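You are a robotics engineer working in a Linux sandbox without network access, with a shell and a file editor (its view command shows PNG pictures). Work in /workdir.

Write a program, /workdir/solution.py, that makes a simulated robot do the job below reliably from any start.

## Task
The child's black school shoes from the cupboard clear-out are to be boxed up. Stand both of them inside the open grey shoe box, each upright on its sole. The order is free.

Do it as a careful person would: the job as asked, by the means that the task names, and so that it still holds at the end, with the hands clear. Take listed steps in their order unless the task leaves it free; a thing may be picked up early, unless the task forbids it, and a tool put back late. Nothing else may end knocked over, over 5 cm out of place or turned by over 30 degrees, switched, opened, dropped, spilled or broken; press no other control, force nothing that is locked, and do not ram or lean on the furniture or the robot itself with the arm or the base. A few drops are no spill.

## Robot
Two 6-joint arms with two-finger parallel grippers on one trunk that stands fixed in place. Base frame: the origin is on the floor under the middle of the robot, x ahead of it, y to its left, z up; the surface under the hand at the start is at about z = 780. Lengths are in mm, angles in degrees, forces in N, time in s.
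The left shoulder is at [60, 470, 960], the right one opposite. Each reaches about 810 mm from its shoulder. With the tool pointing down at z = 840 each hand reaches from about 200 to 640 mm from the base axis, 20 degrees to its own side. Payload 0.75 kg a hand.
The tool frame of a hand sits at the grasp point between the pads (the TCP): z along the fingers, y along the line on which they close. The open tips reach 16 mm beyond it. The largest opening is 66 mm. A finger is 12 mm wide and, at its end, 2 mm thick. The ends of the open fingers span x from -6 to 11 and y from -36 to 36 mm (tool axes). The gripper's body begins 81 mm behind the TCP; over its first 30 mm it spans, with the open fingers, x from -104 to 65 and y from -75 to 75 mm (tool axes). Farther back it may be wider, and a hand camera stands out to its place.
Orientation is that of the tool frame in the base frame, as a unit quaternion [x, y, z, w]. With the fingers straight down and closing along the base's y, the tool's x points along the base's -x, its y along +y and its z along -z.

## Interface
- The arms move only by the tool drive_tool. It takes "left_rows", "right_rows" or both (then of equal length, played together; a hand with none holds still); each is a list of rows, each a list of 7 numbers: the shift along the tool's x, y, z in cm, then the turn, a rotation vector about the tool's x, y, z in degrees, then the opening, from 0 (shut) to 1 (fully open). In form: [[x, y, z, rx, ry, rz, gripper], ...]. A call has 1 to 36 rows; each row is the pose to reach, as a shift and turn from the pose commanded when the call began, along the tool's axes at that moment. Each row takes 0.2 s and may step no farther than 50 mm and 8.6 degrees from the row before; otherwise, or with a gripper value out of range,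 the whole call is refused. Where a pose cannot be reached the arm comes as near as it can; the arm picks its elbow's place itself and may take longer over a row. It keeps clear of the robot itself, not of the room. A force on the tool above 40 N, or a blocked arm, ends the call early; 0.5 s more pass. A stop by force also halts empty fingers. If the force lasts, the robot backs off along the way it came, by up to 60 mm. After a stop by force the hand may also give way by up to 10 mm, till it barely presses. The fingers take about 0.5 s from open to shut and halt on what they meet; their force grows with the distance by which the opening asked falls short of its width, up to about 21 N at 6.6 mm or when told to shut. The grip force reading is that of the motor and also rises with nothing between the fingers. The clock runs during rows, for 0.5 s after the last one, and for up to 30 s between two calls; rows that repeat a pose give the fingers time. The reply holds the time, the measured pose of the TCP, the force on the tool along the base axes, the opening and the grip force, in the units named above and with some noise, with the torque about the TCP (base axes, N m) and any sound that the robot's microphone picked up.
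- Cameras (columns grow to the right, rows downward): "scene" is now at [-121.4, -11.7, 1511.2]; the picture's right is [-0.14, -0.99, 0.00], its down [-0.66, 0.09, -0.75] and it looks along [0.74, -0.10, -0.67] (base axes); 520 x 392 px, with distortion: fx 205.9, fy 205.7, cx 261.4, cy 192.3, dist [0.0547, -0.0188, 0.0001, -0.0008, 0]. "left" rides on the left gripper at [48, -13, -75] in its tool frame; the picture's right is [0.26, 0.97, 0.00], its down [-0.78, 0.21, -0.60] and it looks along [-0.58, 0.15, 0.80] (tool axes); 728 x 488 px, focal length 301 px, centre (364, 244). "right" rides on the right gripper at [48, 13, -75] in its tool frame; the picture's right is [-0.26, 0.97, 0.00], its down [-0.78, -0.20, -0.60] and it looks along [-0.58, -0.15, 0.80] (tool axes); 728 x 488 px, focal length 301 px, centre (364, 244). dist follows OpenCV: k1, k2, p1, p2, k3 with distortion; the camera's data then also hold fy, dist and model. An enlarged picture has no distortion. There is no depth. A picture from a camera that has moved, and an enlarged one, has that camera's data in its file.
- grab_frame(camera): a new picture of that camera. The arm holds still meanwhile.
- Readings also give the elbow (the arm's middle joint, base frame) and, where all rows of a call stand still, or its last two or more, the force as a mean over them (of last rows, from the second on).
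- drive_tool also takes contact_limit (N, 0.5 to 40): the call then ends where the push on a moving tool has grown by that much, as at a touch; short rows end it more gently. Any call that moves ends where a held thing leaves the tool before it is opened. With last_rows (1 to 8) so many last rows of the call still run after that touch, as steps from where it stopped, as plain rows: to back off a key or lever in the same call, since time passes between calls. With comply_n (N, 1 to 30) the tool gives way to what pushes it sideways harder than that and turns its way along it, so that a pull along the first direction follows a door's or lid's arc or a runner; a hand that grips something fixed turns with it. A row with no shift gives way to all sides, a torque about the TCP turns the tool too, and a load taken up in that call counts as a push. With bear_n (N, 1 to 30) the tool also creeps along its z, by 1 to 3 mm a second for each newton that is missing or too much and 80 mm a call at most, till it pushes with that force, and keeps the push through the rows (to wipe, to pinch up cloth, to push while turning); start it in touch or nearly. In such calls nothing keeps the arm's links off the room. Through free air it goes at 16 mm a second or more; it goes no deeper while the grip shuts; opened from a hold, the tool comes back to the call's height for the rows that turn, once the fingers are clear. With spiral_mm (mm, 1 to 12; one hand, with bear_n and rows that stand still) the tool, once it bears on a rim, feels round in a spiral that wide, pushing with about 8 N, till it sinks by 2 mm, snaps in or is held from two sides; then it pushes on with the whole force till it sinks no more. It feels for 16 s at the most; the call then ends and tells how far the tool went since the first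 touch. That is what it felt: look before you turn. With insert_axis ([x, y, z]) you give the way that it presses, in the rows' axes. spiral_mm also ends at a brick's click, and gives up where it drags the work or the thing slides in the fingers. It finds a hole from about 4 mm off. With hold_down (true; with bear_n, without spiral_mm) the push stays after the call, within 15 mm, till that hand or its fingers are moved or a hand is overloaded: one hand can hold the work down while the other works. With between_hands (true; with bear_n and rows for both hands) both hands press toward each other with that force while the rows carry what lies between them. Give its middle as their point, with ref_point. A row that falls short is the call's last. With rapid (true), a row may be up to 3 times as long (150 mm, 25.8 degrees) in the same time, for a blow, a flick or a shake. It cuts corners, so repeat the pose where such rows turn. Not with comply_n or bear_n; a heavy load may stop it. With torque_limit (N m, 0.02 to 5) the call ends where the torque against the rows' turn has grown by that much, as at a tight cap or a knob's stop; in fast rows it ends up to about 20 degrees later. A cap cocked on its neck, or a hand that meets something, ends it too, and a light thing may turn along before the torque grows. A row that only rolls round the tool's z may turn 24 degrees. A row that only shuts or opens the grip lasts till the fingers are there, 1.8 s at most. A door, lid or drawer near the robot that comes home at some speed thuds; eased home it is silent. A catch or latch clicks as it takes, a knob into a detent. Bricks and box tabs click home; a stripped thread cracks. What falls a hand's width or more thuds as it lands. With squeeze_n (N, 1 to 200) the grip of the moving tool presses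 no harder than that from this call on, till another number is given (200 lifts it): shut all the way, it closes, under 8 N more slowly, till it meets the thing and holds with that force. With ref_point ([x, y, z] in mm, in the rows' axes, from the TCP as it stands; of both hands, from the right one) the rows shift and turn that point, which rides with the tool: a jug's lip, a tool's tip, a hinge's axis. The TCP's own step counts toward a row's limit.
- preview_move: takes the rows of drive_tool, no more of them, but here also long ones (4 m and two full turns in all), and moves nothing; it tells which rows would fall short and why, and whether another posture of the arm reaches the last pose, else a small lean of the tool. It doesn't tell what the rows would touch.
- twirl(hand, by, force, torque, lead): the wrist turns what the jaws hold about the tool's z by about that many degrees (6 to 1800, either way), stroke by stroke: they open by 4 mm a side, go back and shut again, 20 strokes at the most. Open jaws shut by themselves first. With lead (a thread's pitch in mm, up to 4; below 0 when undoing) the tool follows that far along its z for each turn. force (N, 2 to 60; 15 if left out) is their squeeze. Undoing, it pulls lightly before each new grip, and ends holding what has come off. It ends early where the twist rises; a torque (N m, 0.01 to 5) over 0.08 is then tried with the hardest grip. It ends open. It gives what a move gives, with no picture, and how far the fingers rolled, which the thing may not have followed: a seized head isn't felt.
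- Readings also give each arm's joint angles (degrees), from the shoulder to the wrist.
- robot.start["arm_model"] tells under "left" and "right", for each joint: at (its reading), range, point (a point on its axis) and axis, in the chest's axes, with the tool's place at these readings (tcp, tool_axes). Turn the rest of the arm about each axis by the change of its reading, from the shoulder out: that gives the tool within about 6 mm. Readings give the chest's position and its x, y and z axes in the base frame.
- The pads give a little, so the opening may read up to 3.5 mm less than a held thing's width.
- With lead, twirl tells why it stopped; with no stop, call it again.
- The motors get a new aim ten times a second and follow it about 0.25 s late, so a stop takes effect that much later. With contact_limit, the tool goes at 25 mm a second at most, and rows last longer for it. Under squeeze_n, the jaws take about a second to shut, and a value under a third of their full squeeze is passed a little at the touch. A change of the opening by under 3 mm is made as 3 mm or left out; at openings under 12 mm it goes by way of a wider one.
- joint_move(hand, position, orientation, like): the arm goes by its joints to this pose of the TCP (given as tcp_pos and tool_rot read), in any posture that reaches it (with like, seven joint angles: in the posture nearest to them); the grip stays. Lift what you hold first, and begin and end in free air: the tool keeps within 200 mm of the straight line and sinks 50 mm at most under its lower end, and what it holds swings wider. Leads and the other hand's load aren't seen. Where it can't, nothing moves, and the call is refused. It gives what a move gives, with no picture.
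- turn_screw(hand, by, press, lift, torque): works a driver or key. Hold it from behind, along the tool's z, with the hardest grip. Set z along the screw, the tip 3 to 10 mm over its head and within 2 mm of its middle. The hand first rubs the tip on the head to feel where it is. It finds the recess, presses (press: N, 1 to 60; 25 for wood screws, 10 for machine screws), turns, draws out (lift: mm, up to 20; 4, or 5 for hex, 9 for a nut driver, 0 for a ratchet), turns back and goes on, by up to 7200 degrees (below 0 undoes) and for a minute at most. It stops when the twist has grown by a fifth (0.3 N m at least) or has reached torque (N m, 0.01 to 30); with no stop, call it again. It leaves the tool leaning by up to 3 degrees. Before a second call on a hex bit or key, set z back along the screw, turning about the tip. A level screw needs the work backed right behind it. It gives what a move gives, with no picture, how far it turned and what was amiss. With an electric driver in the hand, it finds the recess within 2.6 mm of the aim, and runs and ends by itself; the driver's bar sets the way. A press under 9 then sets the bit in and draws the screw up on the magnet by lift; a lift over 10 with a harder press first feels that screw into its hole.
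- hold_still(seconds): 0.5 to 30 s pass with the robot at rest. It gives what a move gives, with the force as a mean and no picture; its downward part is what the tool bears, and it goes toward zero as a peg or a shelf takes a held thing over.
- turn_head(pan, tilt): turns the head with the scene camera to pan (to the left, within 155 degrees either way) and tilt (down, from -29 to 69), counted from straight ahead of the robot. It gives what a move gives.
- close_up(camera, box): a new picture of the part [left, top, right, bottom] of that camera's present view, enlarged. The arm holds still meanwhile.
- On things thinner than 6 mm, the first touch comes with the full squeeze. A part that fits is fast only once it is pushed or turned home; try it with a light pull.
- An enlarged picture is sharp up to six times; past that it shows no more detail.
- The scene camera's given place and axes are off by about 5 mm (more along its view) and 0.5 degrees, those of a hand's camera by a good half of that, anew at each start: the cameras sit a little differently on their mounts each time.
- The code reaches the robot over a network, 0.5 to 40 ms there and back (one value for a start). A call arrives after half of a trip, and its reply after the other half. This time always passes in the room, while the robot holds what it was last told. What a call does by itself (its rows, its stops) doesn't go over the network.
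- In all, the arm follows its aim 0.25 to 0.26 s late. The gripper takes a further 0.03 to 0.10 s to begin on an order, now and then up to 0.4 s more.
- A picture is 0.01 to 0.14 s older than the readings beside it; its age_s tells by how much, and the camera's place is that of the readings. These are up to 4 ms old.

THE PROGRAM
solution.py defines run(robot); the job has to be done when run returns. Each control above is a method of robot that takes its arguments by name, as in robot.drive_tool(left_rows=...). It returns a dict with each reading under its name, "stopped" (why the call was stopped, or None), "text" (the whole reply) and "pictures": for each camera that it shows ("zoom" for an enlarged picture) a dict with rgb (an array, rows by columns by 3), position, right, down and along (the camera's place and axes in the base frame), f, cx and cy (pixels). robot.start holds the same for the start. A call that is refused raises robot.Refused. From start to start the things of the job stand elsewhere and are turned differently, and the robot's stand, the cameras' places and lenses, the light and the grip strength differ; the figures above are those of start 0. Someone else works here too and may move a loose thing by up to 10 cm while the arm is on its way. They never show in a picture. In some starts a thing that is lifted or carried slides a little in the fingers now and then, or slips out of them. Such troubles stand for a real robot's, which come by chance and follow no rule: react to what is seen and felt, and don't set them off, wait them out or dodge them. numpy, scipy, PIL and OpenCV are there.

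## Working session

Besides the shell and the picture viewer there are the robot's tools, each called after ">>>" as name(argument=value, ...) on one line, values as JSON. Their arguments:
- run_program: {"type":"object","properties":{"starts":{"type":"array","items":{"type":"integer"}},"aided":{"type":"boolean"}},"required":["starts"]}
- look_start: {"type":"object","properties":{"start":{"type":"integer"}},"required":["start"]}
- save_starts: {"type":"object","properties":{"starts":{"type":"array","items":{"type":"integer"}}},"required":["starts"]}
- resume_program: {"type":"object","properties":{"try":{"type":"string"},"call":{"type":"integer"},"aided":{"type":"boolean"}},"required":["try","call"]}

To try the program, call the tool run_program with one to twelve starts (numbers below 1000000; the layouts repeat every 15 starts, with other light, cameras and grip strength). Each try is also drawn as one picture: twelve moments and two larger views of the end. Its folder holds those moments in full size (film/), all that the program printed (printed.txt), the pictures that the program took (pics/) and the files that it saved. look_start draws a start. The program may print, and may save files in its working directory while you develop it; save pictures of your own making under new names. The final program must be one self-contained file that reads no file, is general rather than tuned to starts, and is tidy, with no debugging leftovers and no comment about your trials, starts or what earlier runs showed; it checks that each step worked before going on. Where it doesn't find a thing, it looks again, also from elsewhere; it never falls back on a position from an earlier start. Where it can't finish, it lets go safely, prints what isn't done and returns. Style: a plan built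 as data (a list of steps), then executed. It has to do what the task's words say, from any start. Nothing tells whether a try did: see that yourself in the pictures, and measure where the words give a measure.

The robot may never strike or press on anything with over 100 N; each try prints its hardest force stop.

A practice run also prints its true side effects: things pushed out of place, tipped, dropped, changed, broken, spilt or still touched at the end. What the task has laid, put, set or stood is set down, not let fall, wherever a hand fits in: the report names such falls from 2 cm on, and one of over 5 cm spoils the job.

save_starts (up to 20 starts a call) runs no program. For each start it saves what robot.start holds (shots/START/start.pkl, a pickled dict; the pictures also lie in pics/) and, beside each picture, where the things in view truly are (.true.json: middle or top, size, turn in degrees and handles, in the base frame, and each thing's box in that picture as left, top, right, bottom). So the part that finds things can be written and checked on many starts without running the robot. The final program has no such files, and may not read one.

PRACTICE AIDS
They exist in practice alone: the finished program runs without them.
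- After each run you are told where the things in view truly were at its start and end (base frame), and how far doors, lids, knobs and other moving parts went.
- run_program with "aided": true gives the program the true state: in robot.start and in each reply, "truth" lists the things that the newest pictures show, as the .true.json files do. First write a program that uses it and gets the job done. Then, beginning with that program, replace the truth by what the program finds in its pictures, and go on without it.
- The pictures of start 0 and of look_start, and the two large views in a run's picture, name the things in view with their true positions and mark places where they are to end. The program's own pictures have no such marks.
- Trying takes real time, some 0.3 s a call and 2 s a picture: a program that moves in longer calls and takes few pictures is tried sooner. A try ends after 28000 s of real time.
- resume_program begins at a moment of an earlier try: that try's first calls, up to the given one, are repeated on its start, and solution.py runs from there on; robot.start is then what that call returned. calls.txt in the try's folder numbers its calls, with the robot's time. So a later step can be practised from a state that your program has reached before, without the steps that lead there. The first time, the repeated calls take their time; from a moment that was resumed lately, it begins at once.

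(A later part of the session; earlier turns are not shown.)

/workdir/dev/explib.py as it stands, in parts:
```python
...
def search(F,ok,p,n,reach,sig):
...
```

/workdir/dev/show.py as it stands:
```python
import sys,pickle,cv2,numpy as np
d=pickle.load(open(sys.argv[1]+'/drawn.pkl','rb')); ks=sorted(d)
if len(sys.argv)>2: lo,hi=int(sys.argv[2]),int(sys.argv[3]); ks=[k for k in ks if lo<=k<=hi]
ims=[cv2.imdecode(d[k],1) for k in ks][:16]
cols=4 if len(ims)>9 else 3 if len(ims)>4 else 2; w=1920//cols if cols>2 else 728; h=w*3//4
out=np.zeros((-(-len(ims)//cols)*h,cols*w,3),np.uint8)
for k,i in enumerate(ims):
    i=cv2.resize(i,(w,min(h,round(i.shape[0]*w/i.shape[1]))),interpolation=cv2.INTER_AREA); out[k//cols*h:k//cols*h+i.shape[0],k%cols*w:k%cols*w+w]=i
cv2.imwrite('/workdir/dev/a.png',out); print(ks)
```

```bash
cd /workdir; cut -c1-210 runs/009_start3/out.txt | grep -v "^  #.*descend" | grep -v "find_box\|^  File\|^    [a-z~^]" | head -190
```

```text
  #1 t=3.6 park/travel/move/drive left 15 [ 229.9  482.4 1079.2] F [10.0, -1.1, 4.8] w 66.0 0.1  
  #2 t=6.9 park/travel/move/drive right 14 [ 199.4 -619.8 1072.2] F [0.8, 0.9, -10.1] w 66.0 0.1  
== plan
   FIT plan/survey/find_shoes/identify_shoe [5, 7] Shoe 1 0.69 [0.78, 0.64] [ 386.3 -509.1  780. ] yaw -69.3 tilt 0.0 | d 0.2s
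   FIT plan/survey/find_shoes/identify_shoe [5, 7] Shoe -1 0.84 [0.8, 0.87] [ 378.1 -511.5  780. ] yaw -75.4 tilt 0.0 | d 0.1s
   FIT plan/survey/find_shoes/identify_shoe [5, 6] Shoe 1 0.65 [0.6, 0.71] [531.9 209.2 780. ] yaw 95.2 tilt 0.0 | d 0.3s
   FIT plan/survey/find_shoes/identify_shoe [5, 6] Shoe 1 0.47 [0.11, 0.14] [520. 204. 780.] yaw 120.0 tilt 0.0 | d 0.2s
      belief -1 [ 378.1 -511.5  780. ] yaw -75.4 tilt 0.0 in box [  23.9 -458.3   -0. ] yaw -67.8 tilt 0.0
      belief 1 [531.9 209.2 780. ] yaw 95.2 tilt 0.0 in box [ 81.  276.4   0. ] yaw 102.8 tilt 0.0
      truth [534.0, 212.0, 815.0] 95.0 0 [780.0, 850.0] in box [0. 0.] 0 []
      truth [383.0, -509.0, 815.0] -75.0 0 [780.0, 850.0] in box [0. 0.] 0 []
== reach left 1 [-45.   23.5  50. ] yaw 178.0 tilt 0.0
  #8 t=15.4 reach/travel/move/drive left 14 [512.8 162.8 951. ] F [0.5, -0.5, 4.8] w 33.0 0.1  
   FIT reach/sight_shoe [9] Shoe 1 0.93 [0.93] [533.9 210.  780. ] yaw 93.2 tilt 0.0 | d [-4.8 -1.5  1.2 -2.2  1.   2.6] [ 2.1  0.8 -0.   0.   0.  -2. ] 0.1s
   FIT reach/sight_shoe [15] Shoe 1 0.89 [0.89] [534.  209.3 780. ] yaw 93.1 tilt 0.0 | d [-0.2  1.4 -1.  -1.2 -0.5  0.3] [ 0.1 -0.6  0.   0.   0.  -0.1] 0.1s
      belief 1 [534.  209.3 780. ] yaw 93.1 tilt 0.0 in box [ 83.1 276.9   0. ] yaw 100.7 tilt 0.0
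      truth [534.0, 212.0, 815.0] 95.0 0 [780.0, 850.0] in box [ 81.  275.9] 102 ([420.0, -52.0], -7.0)
      truth [383.0, -509.0, 815.0] -75.0 0 [780.0, 850.0] in box [  19.  -458.1] -68 ([420.0, -52.0], -7.0)
== pinch left 1 [-45.   23.5  50. ] yaw 178.0 tilt 0.0
  #19 t=25.4 pinch/set_fingers/drive left 3 [516.7 162.1 826.6] F [0.2, 0.2, 5.6] w 3.6 32.5  
   FIT pinch [20] Shoe 1 0.79 [0.79] [541.  207.1 780.1] yaw 89.7 tilt 1.4 | d [ 7.  -2.2  0.1  0.6 -1.3 -3.3] 0.1s
      belief 1 [541.  207.1 780.1] yaw 89.7 tilt 1.4 in box [ 90.4 275.6   0.1] yaw 97.3 tilt 1.4
      truth [541.0, 209.0, 815.0] 90.0 1 [780.0, 851.0] in box [ 88.3 273.8] 97 ([420.0, -52.0], -7.0)
      truth [383.0, -509.0, 815.0] -75.0 0 [780.0, 850.0] in box [  19.  -458.1] -68 ([420.0, -52.0], -7.0)
== lift left 1 
  #21 t=27.9 lift/move/drive left 9 [ 511.5  166.5 1016.3] F [0.5, -1.0, -9.4] w 3.6 32.8  
   FIT lift/sight_load [22, 23] Shoe 1 0.85 [0.85, 0.85] [542.8 207.  968. ] yaw 89.8 tilt 9.5 | d [ 1.4  0.8 -1.4 -1.4  0.2 -0.8] [ 1.8  0.4 -1.9 -0.3  0.3 -0. ] 0.1s
      belief 1 [542.8 207.  968. ] yaw 89.8 tilt 9.5 in box [ 92.2 275.8 188. ] yaw 97.4 tilt 9.5
      truth [538.0, 212.0, 1005.0] 90.0 9 [956.0, 1054.0] in box [ 84.9 276.4] 97 ([420.0, -52.0], -7.0)
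      truth [383.0, -509.0, 815.0] -75.0 0 [780.0, 850.0] in box [  19.  -458.1] -68 ([420.0, -52.0], -7.0)
== carry left 1 [-41.2 -27.2   4. ] yaw -16.3 tilt 0.0
  #24 t=31.9 carry/carry_over/move/drive left 16 [ 332.5  -17.1 1045.8] F [-6.0, 12.0, -8.1] w 3.6 33.0  
      belief 1 [ 367.3  -68.8 1014.5] yaw -22.6 tilt 16.9 in box [-45.3 -20.8 234.5] yaw -15.0 tilt 16.9
      truth [363.0, -59.0, 1047.0] -22.0 15 [986.0, 1108.0] in box [-55.7 -13.9] -15 ([420.0, -52.0], -7.0)
      truth [383.0, -509.0, 815.0] -75.0 0 [780.0, 850.0] in box [  19.  -458.1] -68 ([420.0, -52.0], -7.0)
== lower left 1 [-41.2 -27.2   4. ] yaw -16.3 tilt 0.0
== line_up left 1 [-41.2 -27.2   4. ] yaw -16.3 tilt 0.0
   FIT lower/line_up/sight_goal/sight_load [25, 26] Shoe 1 0.79 [0.77, 0.82] [ 365.9  -69.3 1011.3] yaw -23.0 tilt 15.1 | d [ 0.4  0.8 -1.2  1.3  1.7 -0.4] [ 0.3  0.8 -1.4  0.5  0.6  0.4] 0.3s
   FIT lower/line_up/sight_goal [25, 26] Box  0.81 [0.75, 0.82, 0.77, 0.82] [414.8 -54.3 780. ] yaw -7.6 tilt 0.0 | d [-0.6 -0.   0.7  0.4  0.1  0.2] [-0.4  0.   0.6  0.2 -0.   0. ] [ 0. -0.  0. -0. -0. -0.] 0.
      belief 1 [ 365.5  -69.1 1011.8] yaw -23.0 tilt 14.9 in box [-46.9 -21.2 231.8] yaw -15.4 tilt 14.9
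      truth [363.0, -60.0, 1047.0] -22.0 15 [986.0, 1109.0] in box [-55.6 -14.9] -15 ([420.0, -52.0], -7.0)
      truth [383.0, -509.0, 815.0] -75.0 0 [780.0, 850.0] in box [  19.  -458.1] -68 ([420.0, -52.0], -7.0)
== line_up left 1 [-41.2 -27.2   4. ] yaw -16.3 tilt 0.0
   FIT lower/line_up/sight_goal/sight_load [32, 33] Shoe 1 0.76 [0.79, 0.72] [369.9 -73.4 927.8] yaw -22.8 tilt 8.9 | d [-0.5  0.2 -0.2 -0.1 -0.1  0.7] [-0.1  0.4 -0.3 -0.2 -0.3  0.2] 0.4s
   FIT lower/line_up/sight_goal [32, 33] Box  0.8 [0.67, 0.79, 0.79, 0.72] [414.6 -54.2 780. ] yaw -7.5 tilt 0.0 | d [-1.1  0.   1.5  0.4  0.1  0.1] [-0.9  0.1  1.5  0.2 -0.2  0.1] [-0. -0. -0. -0. -0.  0.] 0.2
      belief 1 [369.2 -73.2 929.2] yaw -22.7 tilt 8.8 in box [-42.6 -24.8 149.2] yaw -15.2 tilt 8.8
      truth [371.0, -66.0, 964.0] -22.0 8 [915.0, 1013.0] in box [-46.9 -19.9] -15 ([420.0, -52.0], -7.0)
      truth [383.0, -509.0, 815.0] -75.0 0 [780.0, 850.0] in box [  19.  -458.1] -68 ([420.0, -52.0], -7.0)
== line_up left 1 [-41.2 -27.2   4. ] yaw -16.3 tilt 0.0
   FIT lower/line_up/sight_goal/sight_load [38, 39] Shoe 1 0.71 [0.74, 0.67] [369.  -75.4 863.4] yaw -23.7 tilt 5.1 | d [ 0.3  0.3  0.6 -0.   0.   0.2] [ 0.3  0.2  0.1 -0.1 -0.3  0.3] 0.5s
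   FIT lower/line_up/sight_goal [38, 39] Box  0.79 [0.43, 0.78, 0.76, 0.63] [415.  -54.2 780. ] yaw -7.5 tilt 0.0 | d [-1.6  0.   1.9  0.4  0.2  0. ] [-1.3  0.1  2.3  0.1 -0.3  0.2] [ 0. -0. -0. -0. -0.  0.] 0.
      belief 1 [368.1 -75.1 865.7] yaw -23.6 tilt 5.0 in box [-43.8 -26.9  85.7] yaw -16.1 tilt 5.0
      truth [372.0, -70.0, 898.0] -23.0 5 [857.0, 940.0] in box [-45.4 -23.7] -16 ([420.0, -52.0], -7.0)
      truth [383.0, -509.0, 815.0] -75.0 0 [780.0, 850.0] in box [  19.  -458.1] -68 ([420.0, -52.0], -7.0)
  #44 t=52.0 lower/touch_down/move/drive left 8 [345.  -30.4 849.2] F [-13.5, 23.0, -4.4] w 3.6 32.9 8 stopped in row 3 (left hand): the force on the tool changed by as much as w
  #45 t=54.1 lower/touch_down/move/drive left 8 [346.6 -33.5 831.5] F [-1.1, 2.0, 8.8] w 3.6 33.2 35 
  #46 t=54.9 lower/touch_down/move/drive left 1 [346.7 -32.7 831.3] F [-8.7, 16.8, -3.6] w 3.6 32.8  
      belief 1 [371.2 -76.3 787.8] yaw -24.0 tilt 3.5 in box [-40.6 -27.6   7.8] yaw -16.5 tilt 3.5
      truth [377.0, -73.0, 821.0] -24.0 3 [783.0, 858.0] in box [-41.1 -26.2] -17 ([421.0, -52.0], -7.0)
      truth [383.0, -509.0, 815.0] -75.0 0 [780.0, 850.0] in box [  18.  -458.2] -68 ([421.0, -52.0], -7.0)
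== release left 1 [-41.2 -27.2   4. ] yaw -16.3 tilt 0.0
  #47 t=56.2 release/let_go/set_fingers/drive left 3 [346.7 -32.4 831.4] F [-0.7, 0.6, -0.5] w 17.7 0.1  
  #48 t=57.8 release/move/drive left 5 [344.8 -26.7 935.5] F [0.4, -0.9, -7.0] w 17.7 0.0  
   FIT release [49, 50] Box  0.76 [0.71, 0.78] [415.5 -54.2 780. ] yaw -7.5 tilt 0.0 | d [-1.4 -0.6 -0.2  0.2  0.7  0. ] [ 0.5  0.  -0.   0.   0.  -0. ] 0.1s
   FIT release [49, 50] Shoe 1 0.81 [0.8, 0.82] [371.6 -77.3 783.2] yaw -23.5 tilt 1.0 | d [-1.3 -0.5 -0.8 -0.6  0.8  0.6] [ 1.5  1.8 -1.3 -0.9  0.5  0.8] 0.1s
      belief 1 [371.6 -77.3 784. ] yaw -23.5 tilt 0.0 in box [-40.5 -28.6   4. ] yaw -15.9 tilt 0.0
      truth [376.0, -75.0, 819.0] -24.0 0 [784.0, 854.0] in box [-41.9 -28.3] -17 ([421.0, -52.0], -7.0)
      truth [383.0, -509.0, 815.0] -75.0 0 [780.0, 850.0] in box [  18.  -458.2] -68 ([421.0, -52.0], -7.0)
== park left  
  #51 t=63.1 park/travel/move/drive left 21 [ 263.4  355.4 1066.1] F [9.1, -6.1, 4.3] w 17.7 0.0  
  #52 t=65.0 park/travel/move/drive left 7 [ 237.4  478.3 1082.4] F [7.2, -2.1, 2.6] w 17.7 0.1  
== reach right -1 [-45.  -23.5  50. ] yaw -178.0 tilt 0.0
  #53 t=68.8 reach/travel/move/drive right 16 [ 343.9 -473.4  945.3] F [1.2, -1.5, 6.6] w 33.0 0.0  
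   FIT reach/sight_shoe [54] Shoe -1 0.91 [0.91] [ 379.7 -511.7  780. ] yaw -77.5 tilt 0.0 | d [-3.3  0.7  5.3  3.  -1.3  1.7] [ 1.5 -0.1 -0.  -0.   0.  -2.1] 0.1s
   FIT reach/sight_shoe [60] Shoe -1 0.9 [0.9] [ 379.8 -510.6  780. ] yaw -77.4 tilt 0.0 | d [-0.3 -2.5 -1.8  1.3  0.7 -0.4] [ 0.2  1.1  0.  -0.  -0.   0.1] 0.1s
      belief -1 [ 379.8 -510.6  780. ] yaw -77.4 tilt 0.0 in box [  24.5 -457.1   -0. ] yaw -69.9 tilt 0.0
      truth [376.0, -75.0, 819.0] -24.0 0 [784.0, 854.0] in box [-41.9 -28.3] -17 ([421.0, -52.0], -7.0)
      truth [383.0, -509.0, 815.0] -75.0 0 [780.0, 850.0] in box [  18.  -458.2] -68 ([421.0, -52.0], -7.0)
== pinch right -1 [-45.  -23.5  50. ] yaw -178.0 tilt 0.0
  #64 t=78.8 pinch/set_fingers/drive right 3 [ 349.4 -469.6  824.6] F [6.5, -0.7, 11.7] w 3.8 32.5  
   FIT pinch [65] Shoe -1 0.88 [0.88] [ 384.2 -508.9  780.8] yaw -77.3 tilt 1.0 | d [ 4.3  1.7  0.8 -0.5 -0.8  0.1] 0.1s
      belief -1 [ 384.2 -508.9  780.8] yaw -77.3 tilt 1.0 in box [  28.6 -454.9    0.8] yaw -69.8 tilt 1.0
      truth [376.0, -75.0, 819.0] -24.0 0 [784.0, 854.0] in box [-41.9 -28.3] -17 ([421.0, -52.0], -7.0)
      truth [386.0, -507.0, 815.0] -74.0 0 [780.0, 850.0] in box [  20.7 -455.9] -67 ([421.0, -52.0], -7.0)
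== lift right -1 
  #66 t=81.8 lift/move/drive right 9 [ 349.5 -469.1 1017.7] F [4.2, -0.3, 2.6] w 0.0 25.6  stopped in row 9 (right hand): the held thing left the tool; the commanded 
!!!! SETBACK stopped in row 9 (right hand): the held thing left the tool; the commanded pose is now the measured one
      belief -1 [ 383.1 -508.5  972.5] yaw -77.0 tilt 0.5 in box [  27.5 -454.7  192.5] yaw -69.5 tilt 0.5
      truth [376.0, -75.0, 819.0] -24.0 0 [784.0, 854.0] in box [0. 0.] 0 []
      truth [332.0, -425.0, 815.0] -70.0 0 [780.0, 850.0] in box [0. 0.] 0 []
== recover
  #67 t=83.2 recover/let_go/set_fingers/drive right 3 [ 349.5 -468.9 1017.6] F [2.9, -1.6, 2.4] w 17.9 0.1  
  #68 t=86.7 park/travel/move/drive right 15 [ 203.4 -617.3 1070.2] F [3.2, -1.2, -9.3] w 17.9 0.0  
      truth [376.0, -75.0, 819.0] -24.0 0 [784.0, 854.0] in box [0. 0.] 0 []
      truth [332.0, -425.0, 815.0] -70.0 0 [780.0, 850.0] in box [0. 0.] 0 []
== plan
   FIT plan/survey/find_shoes [69, 70, 71] Shoe -1 0.05 [0.04, 0.0, 0.03] [ 382.9 -508.   780. ] yaw -77.0 tilt 0.0 | d [0. 0. 0. 0. 0. 0.] 0.2s
   FIT plan/survey/find_shoes [69, 70, 71] Shoe 1 0.65 [0.69, 0.0, 0.3] [374.9 -77.5 782.2] yaw -23.1 tilt 1.5 | d [ 0.4 -0.3 -1.8 -1.1  1.   0.4] 0.1s
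   FIT plan/survey/find_shoes/identify_shoe [69, 71] Shoe -1 0.85 [0.81, 0.88] [ 329.3 -426.7  780. ] yaw -70.5 tilt 0.0 | d 0.1s
      belief 1 [374.9 -77.5 784. ] yaw -23.1 tilt 0.0 in box [-40.1 -28.9   4. ] yaw -15.5 tilt 0.0
      belief -1 [ 329.3 -426.7  780. ] yaw -70.5 tilt 0.0 in box [ -39.2 -381.1   -0. ] yaw -62.9 tilt 0.0
      truth [376.0, -75.0, 819.0] -24.0 0 [784.0, 854.0] in box [0. 0.] 0 []
      truth [332.0, -425.0, 815.0] -70.0 0 [780.0, 850.0] in box [0. 0.] 0 []
== reach right -1 [-45.  -23.5  50. ] yaw 2.0 tilt 0.0
  #72 t=92.2 reach/travel/move/drive right 12 [ 296.8 -390.7  942. ] F [1.8, -1.0, 7.0] w 33.0 0.1  
   FIT reach/sight_shoe [73] Shoe -1 0.98 [0.98] [ 329.3 -429.   780. ] yaw -71.6 tilt 0.0 | d [ 0.3  5.3  0.9 -0.8  1.3  1.7] [-0.1 -2.3 -0.   0.  -0.  -1.1] 0.1s
   FIT reach/sight_shoe [78] Shoe -1 0.97 [0.97] [ 329.  -428.4  780. ] yaw -71.3 tilt 0.0 | d [ 0.5 -1.5 -0.3 -0.8 -0.2 -0.5] [-0.2  0.7  0.   0.   0.   0.4] 0.1s
      belief -1 [ 329.  -428.4  780. ] yaw -71.3 tilt 0.0 in box [ -39.2 -382.7   -0. ] yaw -63.7 tilt 0.0
      truth [376.0, -75.0, 819.0] -24.0 0 [784.0, 854.0] in box [-41.9 -28.3] -17 ([421.0, -52.0], -7.0)
      truth [332.0, -425.0, 815.0] -70.0 0 [780.0, 850.0] in box [ -42.9 -381.1] -63 ([421.0, -52.0], -7.0)
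== pinch right -1 [-45.  -23.5  50. ] yaw 2.0 tilt 0.0
  #82 t=101.7 pinch/set_fingers/drive right 3 [ 294.3 -395.1  824.4] F [3.1, 0.8, 11.3] w 3.5 33.1  
   FIT pinch [83] Shoe -1 0.95 [0.95] [ 328.8 -425.1  780.7] yaw -68.9 tilt 0.4 | d [-0.3  3.2  0.7 -0.2 -0.4  2.4] 0.1s
      belief -1 [ 328.8 -425.1  780.7] yaw -68.9 tilt 0.4 in box [ -39.9 -379.6    0.7] yaw -61.3 tilt 0.4
      truth [376.0, -75.0, 819.0] -24.0 0 [784.0, 854.0] in box [-41.9 -28.3] -17 ([421.0, -52.0], -7.0)
      truth [334.0, -422.0, 815.0] -66.0 0 [780.0, 851.0] in box [ -41.3 -377.8] -59 ([421.0, -52.0], -7.0)
== lift right -1 
  #84 t=104.2 lift/move/drive right 9 [ 292.4 -395.3 1025.8] F [2.3, -1.0, -11.5] w 4.2 32.9  
   FIT lift/sight_load [85, 86] Shoe -1 0.72 [0.41, 0.82] [ 316.2 -391.7  951.8] yaw -67.1 tilt 29.5 | d [ -4.3   4.3 -17.   29.8   6.1   1.6] [ -5.2   3.3 -12.2   1.   -0.3   2.4] 0.4s
      belief -1 [ 316.2 -391.7  951.8] yaw -67.1 tilt 29.5 in box [ -56.8 -348.1  171.8] yaw -59.5 tilt 29.5
      truth [376.0, -75.0, 819.0] -24.0 0 [784.0, 854.0] in box [-41.9 -28.3] -17 ([421.0, -52.0], -7.0)
      truth [325.0, -408.0, 979.0] -66.0 30 [895.0, 1062.0] in box [ -51.9 -365. ] -59 ([421.0, -52.0], -7.0)
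== carry right -1 [39.5 40.8  4. ] yaw -7.7 tilt 0.0
  #87 t=107.7 carry/carry_over/move/drive right 12 [ 414.9  -52.7 1043.2] F [-16.8, -21.2, -11.8] w 4.2 33.1  
      belief -1 [439.4 -12.6 979. ] yaw -14.3 tilt 29.2 in box [ 15.4  44.  199. ] yaw -6.7 tilt 29.2
      truth [376.0, -75.0, 819.0] -24.0 0 [784.0, 854.0] in box [-41.9 -28.3] -17 ([421.0, -52.0], -7.0)
      truth [451.0, -28.0, 1002.0] -9.0 32 [915.0, 1090.0] in box [26.9 27.5] -2 ([421.0, -52.0], -7.0)
== lower right -1 [39.5 40.8  4. ] yaw -7.7 tilt 0.0
== line_up right -1 [39.5 40.8  4. ] yaw -7.7 tilt 0.0
   FIT lower/line_up/sight_goal/sight_load [88, 89] Shoe -1 0.62 [0.35, 0.71] [437.3 -18.2 972.6] yaw -13.1 tilt 31.5 | d [ 2.9 -6.2 -3.5 -0.8  4.4  2.3] [ 3.3 -5.9 -1.7 -0.   0.9 -0. ] 0.4s
   FIT lower/line_up/sight_goal [88, 89] Box  0.82 [0.87, 0.81, 0.28, 0.66, 0.48, 0.79] [418.  -54.1 780. ] yaw -7.6 tilt 0.0 | d [-4.2 -1.8 10.6 -2.5 -0.3  1.3] [-5.   0.6  7.  -1.7  0.5  1.3] [ 0.   0.1  0.  
      belief -1 [431.  -18.7 978.5] yaw -12.3 tilt 30.7 in box [  8.2  36.8 198.5] yaw -4.7 tilt 30.7
      truth [376.0, -75.0, 819.0] -24.0 0 [784.0, 854.0] in box [-41.9 -28.3] -17 ([421.0, -52.0], -7.0)
      truth [451.0, -28.0, 1002.0] -9.0 32 [915.0, 1090.0] in box [26.9 27.5] -2 ([421.0, -52.0], -7.0)
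== line_up right -1 [39.5 39.8  4. ] yaw -7.7 tilt 0.0
   FIT lower/line_up/sight_goal/sight_load [92, 93] Shoe -1 0.56 [0.31, 0.65] [430.4  -3.7 951.2] yaw -14.2 tilt 34.0 | d [ 4.  -0.7 -5.   1.5 -0.3 -1.4] [ 3.3 -1.4 -3.   1.2 -0.2 -0.6] 0.4s
   FIT lower/line_up/sight_goal [92, 93] Box  0.8 [0.75, 0.81, 0.42, 0.6, 0.73, 0.78] [418.  -54.2 780. ] yaw -7.6 tilt 0.0 | d [-3.6 -0.9  8.2  0.2 -0.5  0.2] [-4.1 -0.4  5.1  0.  -0.1 -0.3] [ 0.   0.1  0.   0
      belief -1 [426.6  -4.2 956.3] yaw -14.5 tilt 33.9 in box [  1.8  50.7 176.3] yaw -6.9 tilt 33.9
      truth [376.0, -75.0, 819.0] -24.0 0 [784.0, 854.0] in box [-41.9 -28.3] -17 ([421.0, -52.0], -7.0)
      truth [446.0, -14.0, 979.0] -9.0 34 [888.0, 1070.0] in box [20.2 40.8] -2 ([421.0, -52.0], -7.0)
== line_up right -1 [39.5 40.8  4. ] yaw -7.7 tilt 0.0
   FIT lower/line_up/sight_goal/sight_load [100, 101] Shoe -1 0.42 [0.33, 0.25] [425.   -4.6 849.1] yaw -15.6 tilt 32.9 | d [0. 0. 0. 0. 0. 0.] [ 0.  0.  0.  0. -0. -0.] 0.6s
!!!! SETBACK the shoe can't be made out in the fingers
      belief -1 [425.   -4.6 849.1] yaw -15.6 tilt 32.9 in box [ 0.4 50.1 69.1] yaw -8.0 tilt 32.9
      truth [376.0, -75.0, 819.0] -24.0 0 [784.0, 854.0] in box [-41.9 -28.3] -17 ([421.0, -52.0], -7.0)
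      truth [447.0, -10.0, 871.0] -13.0 34 [780.0, 962.0] in box [20.7 44.9] -6 ([421.0, -52.0], -7.0)
!!!! SETBACK the shoe can't be made out in the fingers
      belief -1 [425.   -4.6 849.1] yaw -15.6 tilt 32.9 in box [ 0.4 50.1 69.1] yaw -8.0 tilt 32.9
      truth [376.0, -75.0, 819.0] -24.0 0 [784.0, 854.0] in box [-41.9 -28.3] -17 ([421.0, -52.0], -7.0)
      truth [447.0, -10.0, 871.0] -13.0 34 [780.0, 962.0] in box [20.7 44.9] -6 ([421.0, -52.0], -7.0)
== recover
  #102 t=123.0 recover/put_back/move/drive right 5 [ 413.4  -37.4 1001.7] F [-0.8, -2.2, -12.6] w 4.2 32.3  
  #103 t=126.0 put_back/carry_over/move/drive right 12 [ 296.9 -381.  1051. ] F [12.2, 5.5, 2.8] w 4.2 32.6  
  #116 t=141.6 put_back/touch_down/move/drive right 9 [ 296.7 -385.3  847.4] F [-0.9, -1.8, 1.7] w 4.0 33.3 8 stopped in row 6 (right hand): the force on the tool changed by as much as 
  #117 t=143.1 put_back/touch_down/move/drive right 5 [ 298.1 -385.   836.5] F [-6.9, -2.9, 31.5] w 4.5 32.5 35 
  #118 t=143.8 put_back/touch_down/move/drive right 1 [ 298.2 -384.8  836.5] F [-10.7, -7.4, 10.3] w 4.5 32.9  
  #119 t=145.0 recover/let_go/set_fingers/drive right 3 [ 300.9 -383.2  836.8] F [-5.8, -3.2, 2.7] w 18.5 0.0  
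  #120 t=148.5 park/travel/move/drive right 15 [ 206.5 -610.6 1068.7] F [-5.5, 7.3, -10.0] w 18.5 0.1  
      truth [376.0, -75.0, 819.0] -24.0 0 [784.0, 854.0] in box [0. 0.] 0 []
      truth [331.0, -411.0, 815.0] -73.0 0 [780.0, 850.0] in box [0. 0.] 0 []
== plan
   FIT plan/survey/find_shoes [121, 122, 123] Shoe 1 0.65 [0.69, 0.0, 0.29] [376.4 -77.8 782. ] yaw -23.2 tilt 1.2 | d [ 0.6 -0.3 -2.  -1.   0.7  0.5] 0.1s
   FIT plan/survey/find_shoes [121, 122, 123] Shoe -1 0.89 [0.86, 0.0, 0.92] [ 335.2 -417.3  772.4] yaw -73.8 tilt 0.2 | d [ 1.6  9.  -7.6 -0.2  0.1 -2.8] 0.2s
      belief 1 [376.4 -77.8 784. ] yaw -23.2 tilt 0.0 in box [-39.7 -28.8   4. ] yaw -15.6 tilt 0.0
      belief -1 [ 335.2 -417.3  780. ] yaw -73.8 tilt 0.0 in box [ -35.9 -370.8    0. ] yaw -66.2 tilt 0.0
      truth [376.0, -75.0, 819.0] -24.0 0 [784.0, 854.0] in box [0. 0.] 0 []
      truth [331.0, -411.0, 815.0] -73.0 0 [780.0, 850.0] in box [0. 0.] 0 []
== reach right -1 [-45.  -23.5  50. ] yaw 2.0 tilt 0.0
  #124 t=153.2 reach/travel/move/drive right 12 [ 313.2 -375.6  940.6] F [1.1, 0.2, 7.5] w 33.5 0.0  
   FIT reach/sight_shoe [125] Shoe -1 0.98 [0.98] [ 331.8 -418.4  780. ] yaw -72.2 tilt 0.0 | d [ 7.6  2.7 -0.4  0.7  0.3 -0.4] [-3.4 -1.1  0.   0.  -0.   1.5] 0.1s
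   FIT reach/sight_shoe [130] Shoe -1 0.95 [0.95] [ 331.7 -417.9  780. ] yaw -71.9 tilt 0.0 | d [ 0.2 -1.2 -1.4 -0.6  0.1 -0.5] [-0.1  0.5  0.   0.  -0.   0.4] 0.1s
      belief -1 [ 331.7 -417.9  780. ] yaw -71.9 tilt 0.0 in box [ -39.2 -371.8    0. ] yaw -64.3 tilt 0.0
      truth [376.0, -75.0, 819.0] -24.0 0 [784.0, 854.0] in box [-41.9 -28.3] -17 ([421.0, -52.0], -7.0)
      truth [331.0, -411.0, 815.0] -73.0 0 [780.0, 850.0] in box [ -45.6 -367.3] -66 ([421.0, -52.0], -7.0)
== pinch right -1 [-45.  -23.5  50. ] yaw 2.0 tilt 0.0
  #134 t=163.1 pinch/set_fingers/drive right 3 [ 296.5 -379.2  825.4] F [0.9, -1.2, 11.5] w 3.6 33.5  
   FIT pinch [135] Shoe -1 0.98 [0.98] [ 331.7 -415.   780.5] yaw -70.1 tilt 0.4 | d [ 0.   3.   0.5 -0.4 -0.   1.8] 0.1s
      belief -1 [ 331.7 -415.   780.5] yaw -70.1 tilt 0.4 in box [ -39.6 -368.9    0.5] yaw -62.5 tilt 0.4
      truth [376.0, -75.0, 819.0] -24.0 0 [784.0, 854.0] in box [-41.9 -28.3] -17 ([421.0, -52.0], -7.0)
      truth [334.0, -409.0, 815.0] -70.0 0 [780.0, 850.0] in box [ -42.8 -364.9] -63 ([421.0, -52.0], -7.0)
== lift right -1 
  #136 t=165.6 lift/move/drive right 9 [ 296.  -377.7 1026.2] F [0.6, 1.3, -11.6] w 3.6 32.7  
   FIT lift/sight_load [137, 138] Shoe -1 0.91 [0.83, 0.95] [ 335.8 -405.2  977.3] yaw -67.3 tilt 1.6 | d [ 3.   4.4 -3.7  2.4 -0.5  2.9] [ 2.4  4.2 -2.8  0.4  0.   1.3] 0.1s
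      belief -1 [ 335.8 -405.2  977.3] yaw -67.3 tilt 1.6 in box [ -36.9 -358.7  197.3] yaw -59.7 tilt 1.6
      truth [376.0, -75.0, 819.0] -24.0 0 [784.0, 854.0] in box [-41.9 -28.3] -17 ([421.0, -52.0], -7.0)
      truth [334.0, -401.0, 1016.0] -67.0 2 [978.0, 1054.0] in box [ -43.8 -357. ] -60 ([421.0, -52.0], -7.0)
== carry right -1 [39.5 40.8  4. ] yaw -7.7 tilt 0.0
  #139 t=169.1 carry/carry_over/move/drive right 12 [ 408.6  -43.6 1035.4] F [-6.8, -9.6, -3.9] w 3.5 33.2  
      belief -1 [463.6 -21.7 996.5] yaw -15.8 tilt 13.8 in box [ 39.3  38.3 216.5] yaw -8.3 tilt 13.8
      truth [376.0, -75.0, 819.0] -24.0 0 [784.0, 854.0] in box [-41.9 -28.3] -17 ([421.0, -52.0], -7.0)
```

View /workdir/runs/009_start3/film.png

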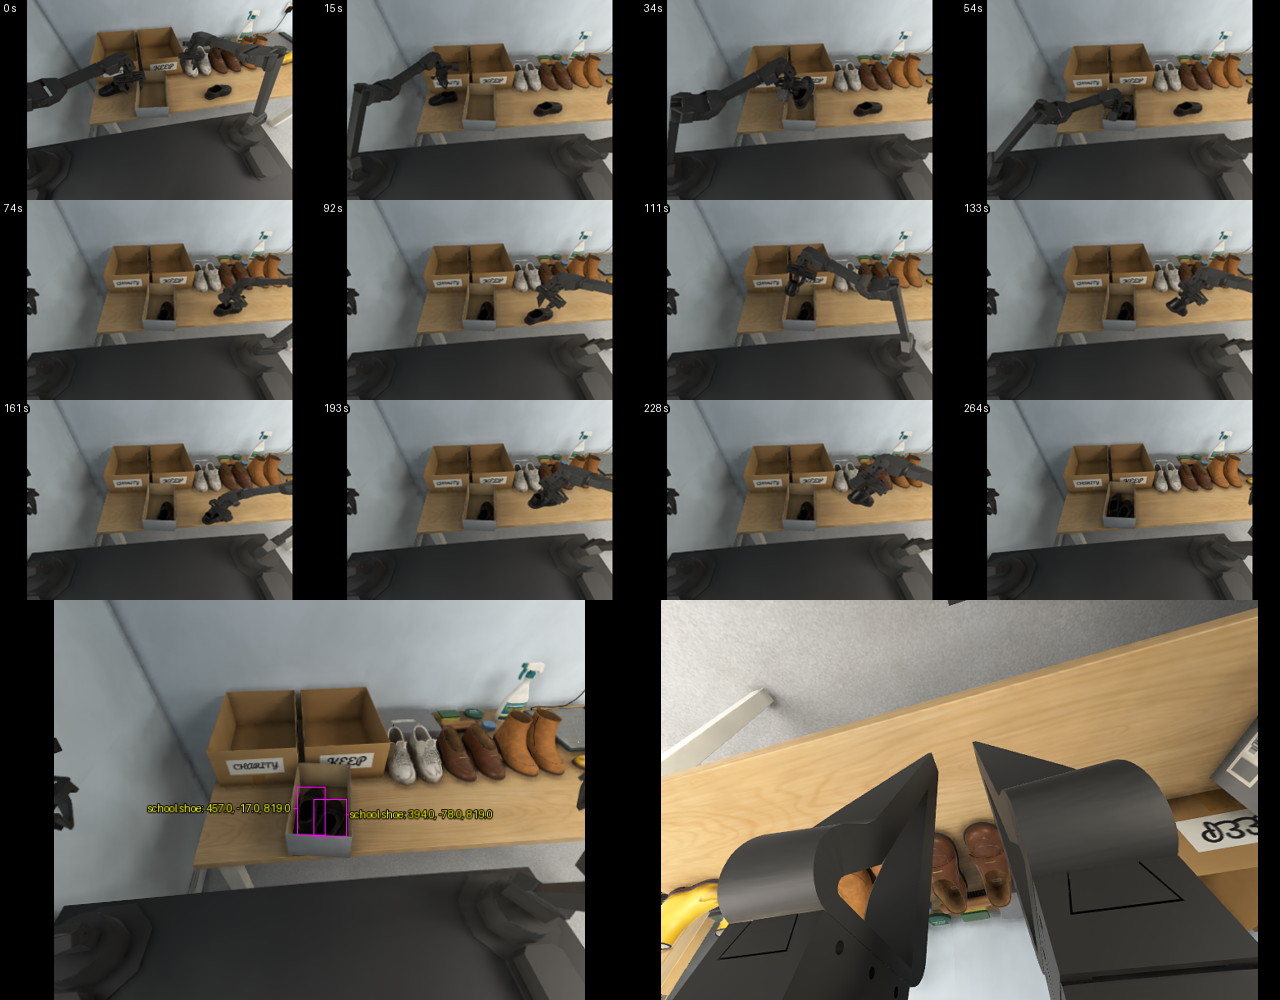

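```bash
cd /workdir/dev; cat > lg.py <<'EOF'
import sys,re
# compact log: lg.py RUNDIR [from_call to_call] [-v]
a=[x for x in sys.argv[1:] if x[0]!='-']; v='-v' in sys.argv
lo,hi=(int(a[1]),int(a[2])) if len(a)>2 else (0,9999)
n=0; last=set()
for l in open(a[0]+'/out.txt'):
    l=l.rstrip()
    m=re.match(r'\s+#(\d+)',l) or re.search(r'FIT \S+ \[(\d+)',l)
    if m: n=int(m.group(1))
    if not lo<=n<=hi: continue
    if l.startswith('  #') and not v and not re.search('stopped|touch_down|pinch/set',l): continue
    if 'truth' in l:
        key=re.sub(r' in box.*','',l)
        if key in last: continue
        last.add(key)
    if 'FIT' in l and not v: l=re.sub(r' \| d.*','',l)
    if l.startswith('== line_up') or l.startswith('== park'): continue
    l=re.sub(r'\s+',' ',l); l=re.sub(r'\.0\b','',l); l=re.sub(r'(\S+/)+(\S+/\S+)',r'\2',l).replace('[ ','[').replace('. ',' ').replace('.]',']')
    print(l[:170])
EOF
python3 lg.py ../runs/009_start3 139 999 | grep -v "File\|~~\|\^\^"
```

```text
 belief -1 [463.6 -21.7 996.5] yaw -15.8 tilt 13.8 in box [39.3 38.3 216.5] yaw -8.3 tilt 13.8
 truth [376, -75, 819] -24 0 [784, 854] in box [-41.9 -28.3] -17 ([421, -52], -7)
 truth [454, -28, 1035] -15 12 [986, 1084] in box [29.8 27.8] -8 ([421, -52], -7)
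== lower right -1 [39.5 40.8 4 ] yaw -7.7 tilt 0
 FIT sight_goal/sight_load [140, 141] Shoe -1 0.84 [0.68, 0.91] [461.2 -24.8 998 ] yaw -14.3 tilt 12.3
 FIT sight_goal/find_box [141] Box 0.8 [0.8] [419.3 -54.2 780 ] yaw -7.5 tilt 0
 FIT line_up/sight_goal [140, 141] Box 0.74 [0.58, 0.8, 0.7, 0.92, 0.63, 0.75] [419.3 -54.1 780 ] yaw -7.5 tilt 0
 belief -1 [456.9 -25.2 1002.6] yaw -14.5 tilt 12.4 in box [33.6 33.6 222.6] yaw -7 tilt 12.4
 FIT sight_goal/sight_load [147, 148] Shoe -1 0.8 [0.67, 0.87] [464 -18.4 921.1] yaw -16.3 tilt 7.7
 FIT sight_goal/find_box [148] Box 0.82 [0.82] [419.2 -54.4 780 ] yaw -7.5 tilt 0
 FIT line_up/sight_goal [147, 148] Box 0.83 [0.87, 0.82, 0.67, 0.87, 0.69, 0.76] [419.2 -54.4 780 ] yaw -7.5 tilt 0
 belief -1 [463 -18.6 922 ] yaw -16.5 tilt 7.6 in box [38.7 41.2 142 ] yaw -9 tilt 7.6
 truth [463, -19, 954] -15 7 [910, 999] in box [37.7 37.9] -8 ([421, -52], -7)
 FIT sight_goal/sight_load [154, 155] Shoe -1 0.49 [0.54, 0.52] [460.1 -18.1 856 ] yaw -15.3 tilt 3.7
!!!! SETBACK the shoe can't be made out in the fingers
 belief -1 [460.1 -18.1 856 ] yaw -15.3 tilt 3.7 in box [35.7 41.3 76 ] yaw -7.7 tilt 3.7
 truth [462, -16, 887] -15 5 [842, 932] in box [36.3 40.7] -8 ([421, -52], -7)
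!!!! SETBACK the shoe can't be made out in the fingers
 belief -1 [460.1 -18.1 856 ] yaw -15.3 tilt 3.7 in box [35.7 41.3 76 ] yaw -7.7 tilt 3.7
== recover
 #156 t=185.8 move/drive right 6 [415.5 -34.9 910 ] F [-9.3, -11.4, -2.3] w 3.6 33.4 stopped in row 4 (right hand): the force on the tool passed its limit at 40
 FIT put_back/find_box [158] Box 0.53 [0.53] [419.6 -54.6 780 ] yaw -7.6 tilt 0
 #169 t=204 move/drive right 9 [299.6 -378.7 825.5] F [-0.8, 0.5, 1.3] w 3.6 33.1 8 stopped in row 8 (right hand): the force on the tool changed by as much as
 #170 t=204.7 move/drive right 1 [300.6 -377.2 825.6] F [1.6, -1.6, 2.9] w 3.6 32.9
 truth [336, -410, 815] -75 0 [780, 850] in box [0 0] 0 []
== plan
 FIT survey/find_box [173] Box 0.54 [0.54] [419.6 -54.4 780 ] yaw -7.6 tilt 0
 FIT survey/find_shoes [173, 174, 175] Shoe 1 0.65 [0.69, 0, 0.31] [376.6 -77.7 781.7] yaw -23 tilt 1.3
 FIT survey/find_shoes [173, 174, 175] Shoe -1 0.89 [0.86, 0, 0.91] [339.6 -414.7 773.6] yaw -75.1 tilt 0.1
 belief 1 [376.6 -77.7 784 ] yaw -23 tilt 0 in box [-39.6 -28.8 4 ] yaw -15.4 tilt 0
 belief -1 [339.6 -414.7 780 ] yaw -75.1 tilt 0 in box [-31.6 -367.6 -0 ] yaw -67.5 tilt 0
== reach right -1 [-45 -23.5 50 ] yaw -178 tilt 0
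 FIT reach/sight_shoe [177] Shoe -1 0.9 [0.9] [338.7 -414.1 780 ] yaw -74.3 tilt 0
 FIT reach/sight_shoe [182] Shoe -1 0.87 [0.87] [338.4 -413.5 780 ] yaw -74 tilt 0
 belief -1 [338.4 -413.5 780 ] yaw -74 tilt 0 in box [-33 -366.7 -0 ] yaw -66.4 tilt 0
== pinch right -1 [-45 -23.5 50 ] yaw -178 tilt 0
 #186 t=225.5 set_fingers/drive right 3 [304 -371.1 824.9] F [-1.1, -0.1, 8.8] w 3.6 32.8
 FIT pinch [187] Shoe -1 0.87 [0.87] [342.5 -409.9 779.6] yaw -72.2 tilt 0.5
 belief -1 [342.5 -409.9 779.6] yaw -72.2 tilt 0.5 in box [-29.4 -362.5 -0.4] yaw -64.6 tilt 0.5
 truth [340, -407, 815] -73 0 [780, 850] in box [-37.1 -362.2] -66 ([421, -52], -7)
== lift right -1
 FIT lift/sight_load [189, 190] Shoe -1 0.78 [0.74, 0.83] [332 -378.8 948.8] yaw -72.8 tilt 29.3
 belief -1 [332 -378.8 948.8] yaw -72.8 tilt 29.3 in box [-43.9 -333.1 168.8] yaw -65.1 tilt 29.3
 truth [335, -393, 980] -71 29 [898, 1063] in box [-43.8 -348.9] -64 ([421, -52], -7)
== carry right -1 [39.5 40.8 4 ] yaw -7.7 tilt 0
 belief -1 [434.9 -12.9 977.3] yaw -15.3 tilt 31.8 in box [9.7 43.2 197.3] yaw -7.7 tilt 31.8
 truth [450, -28, 1010] -10 30 [926, 1095] in box [25.9 27.4] -3 ([421, -52], -7)
== lower right -1 [39.5 40.8 4 ] yaw -7.7 tilt 0
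 FIT sight_goal/sight_load [192, 193] Shoe -1 0.81 [0.87, 0.73] [442.2 -17.3 977.7] yaw -14 tilt 29.9
 FIT sight_goal/find_box [193] Box 0.81 [0.81] [419.4 -54.2 780 ] yaw -7.5 tilt 0
 FIT line_up/sight_goal [192, 193] Box 0.75 [0.52, 0.81, 0.87, 0.74, 0.63, 0.79] [419.4 -54.2 780 ] yaw -7.5 tilt 0
 belief -1 [439.2 -17.6 980.6] yaw -14.2 tilt 29.8 in box [14.8 38.9 200.6] yaw -6.6 tilt 29.8
 truth [450, -27, 1011] -10 30 [927, 1095] in box [25.7 28.3] -3 ([421, -52], -7)
 FIT sight_goal/sight_load [196, 197] Shoe -1 0.83 [0.87, 0.79] [433.5 -1.8 955.9] yaw -15 tilt 30.2
 FIT sight_goal/find_box [197] Box 0.8 [0.8] [419 -54.1 780 ] yaw -7.6 tilt 0
 FIT line_up/sight_goal [196, 197] Box 0.74 [0.5, 0.8, 0.86, 0.78, 0.69, 0.79] [419 -54.1 780 ] yaw -7.5 tilt 0
 belief -1 [432.1 -1.7 957.3] yaw -15.1 tilt 30.3 in box [6.1 53.7 177.3] yaw -7.5 tilt 30.3
 truth [444, -11, 986] -10 31 [900, 1072] in box [17.8 43.5] -3 ([421, -52], -7)
 FIT sight_goal/sight_load [204, 205] Shoe -1 0.62 [0.72, 0.36] [428.1 5.7 845.3] yaw -15.3 tilt 34.8
 FIT sight_goal/find_box [205] Box 0.79 [0.79] [419.2 -54.4 780 ] yaw -7.6 tilt 0
 FIT line_up/sight_goal [204, 205] Box 0.79 [0.76, 0.79, 0.74, 0.28, 0.88, 0.74] [419.2 -54.4 780 ] yaw -7.6 tilt 0
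 belief -1 [430 1.2 842.2] yaw -19.1 tilt 34.2 in box [3.3 56.5 62.2] yaw -11.5 tilt 34.2
 truth [445, -12, 874] -15 31 [788, 960] in box [18.9 42.6] -8 ([421, -52], -7)
 #208 t=252.7 move/drive right 9 [401.5 -34.3 854.8] F [3.7, 6.2, 3.4] w 4 33.2 8
 #209 t=254.2 move/drive right 5 [403.1 -31.5 844.2] F [2.4, 4.8, 7.5] w 4.2 33.6 35
 #210 t=255 move/drive right 1 [403.9 -31.6 844.3] F [-15.1, -19.5, -2.6] w 4.2 32.8
 belief -1 [432.4 -2.2 771.4] yaw -18.2 tilt 33.2 in box [6.2 53.5 -8.6] yaw -10.5 tilt 33.2
 truth [394, -78, 819] -25 0 [784, 854] in box [-40.5 -27.9] -17 ([438, -56], -8)
 truth [458, -21, 824] -16 7 [783, 865] in box [14.9 37.4] -8 ([438, -56], -8)
== release right -1 [39.5 40.8 4 ] yaw -7.7 tilt 0
 FIT release [213, 214] Box 0.89 [0.82, 0.91] [437 -58.3 780 ] yaw -8.4 tilt 0
 FIT release [213, 214] Shoe -1 0.38 [0.22, 0.11] [488.4 -18.4 784 ] yaw -16.5 tilt 0
!!!! SETBACK the shoe does not stand as it should
 belief -1 [488.4 -18.4 784 ] yaw -16.5 tilt 0 in box [45 47 4] yaw -8.1 tilt 0
 truth [457, -17, 819] -14 0 [784, 854] in box [13.4 41.3] -6 ([438, -56], -8)
== recover
== plan
 FIT survey/find_box [217] Box 0.58 [0.58] [439.2 -58.6 780 ] yaw -8.4 tilt 0
 FIT survey/find_shoes [217, 218, 219] Shoe 1 0.52 [0.55, 0, 0.32] [395.3 -81.5 781.7] yaw -24 tilt 1.7
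 FIT survey/find_shoes [217, 218, 219] Shoe -1 0.55 [0.53, 0.59, 0] [471.7 -22.1 770.5] yaw -14.2 tilt 2.4
Traceback (most recent call last):
ValueError: need at least one array to concatenate
```

```bash
cd /workdir/dev; python3 show.py ../runs/009_start3 85 160
```

```text
[85, 86, 88, 89, 92, 93, 100, 101, 104, 121, 122, 123, 125, 130, 135, 137, 138, 140, 141, 147, 148, 154, 155, 158]
```

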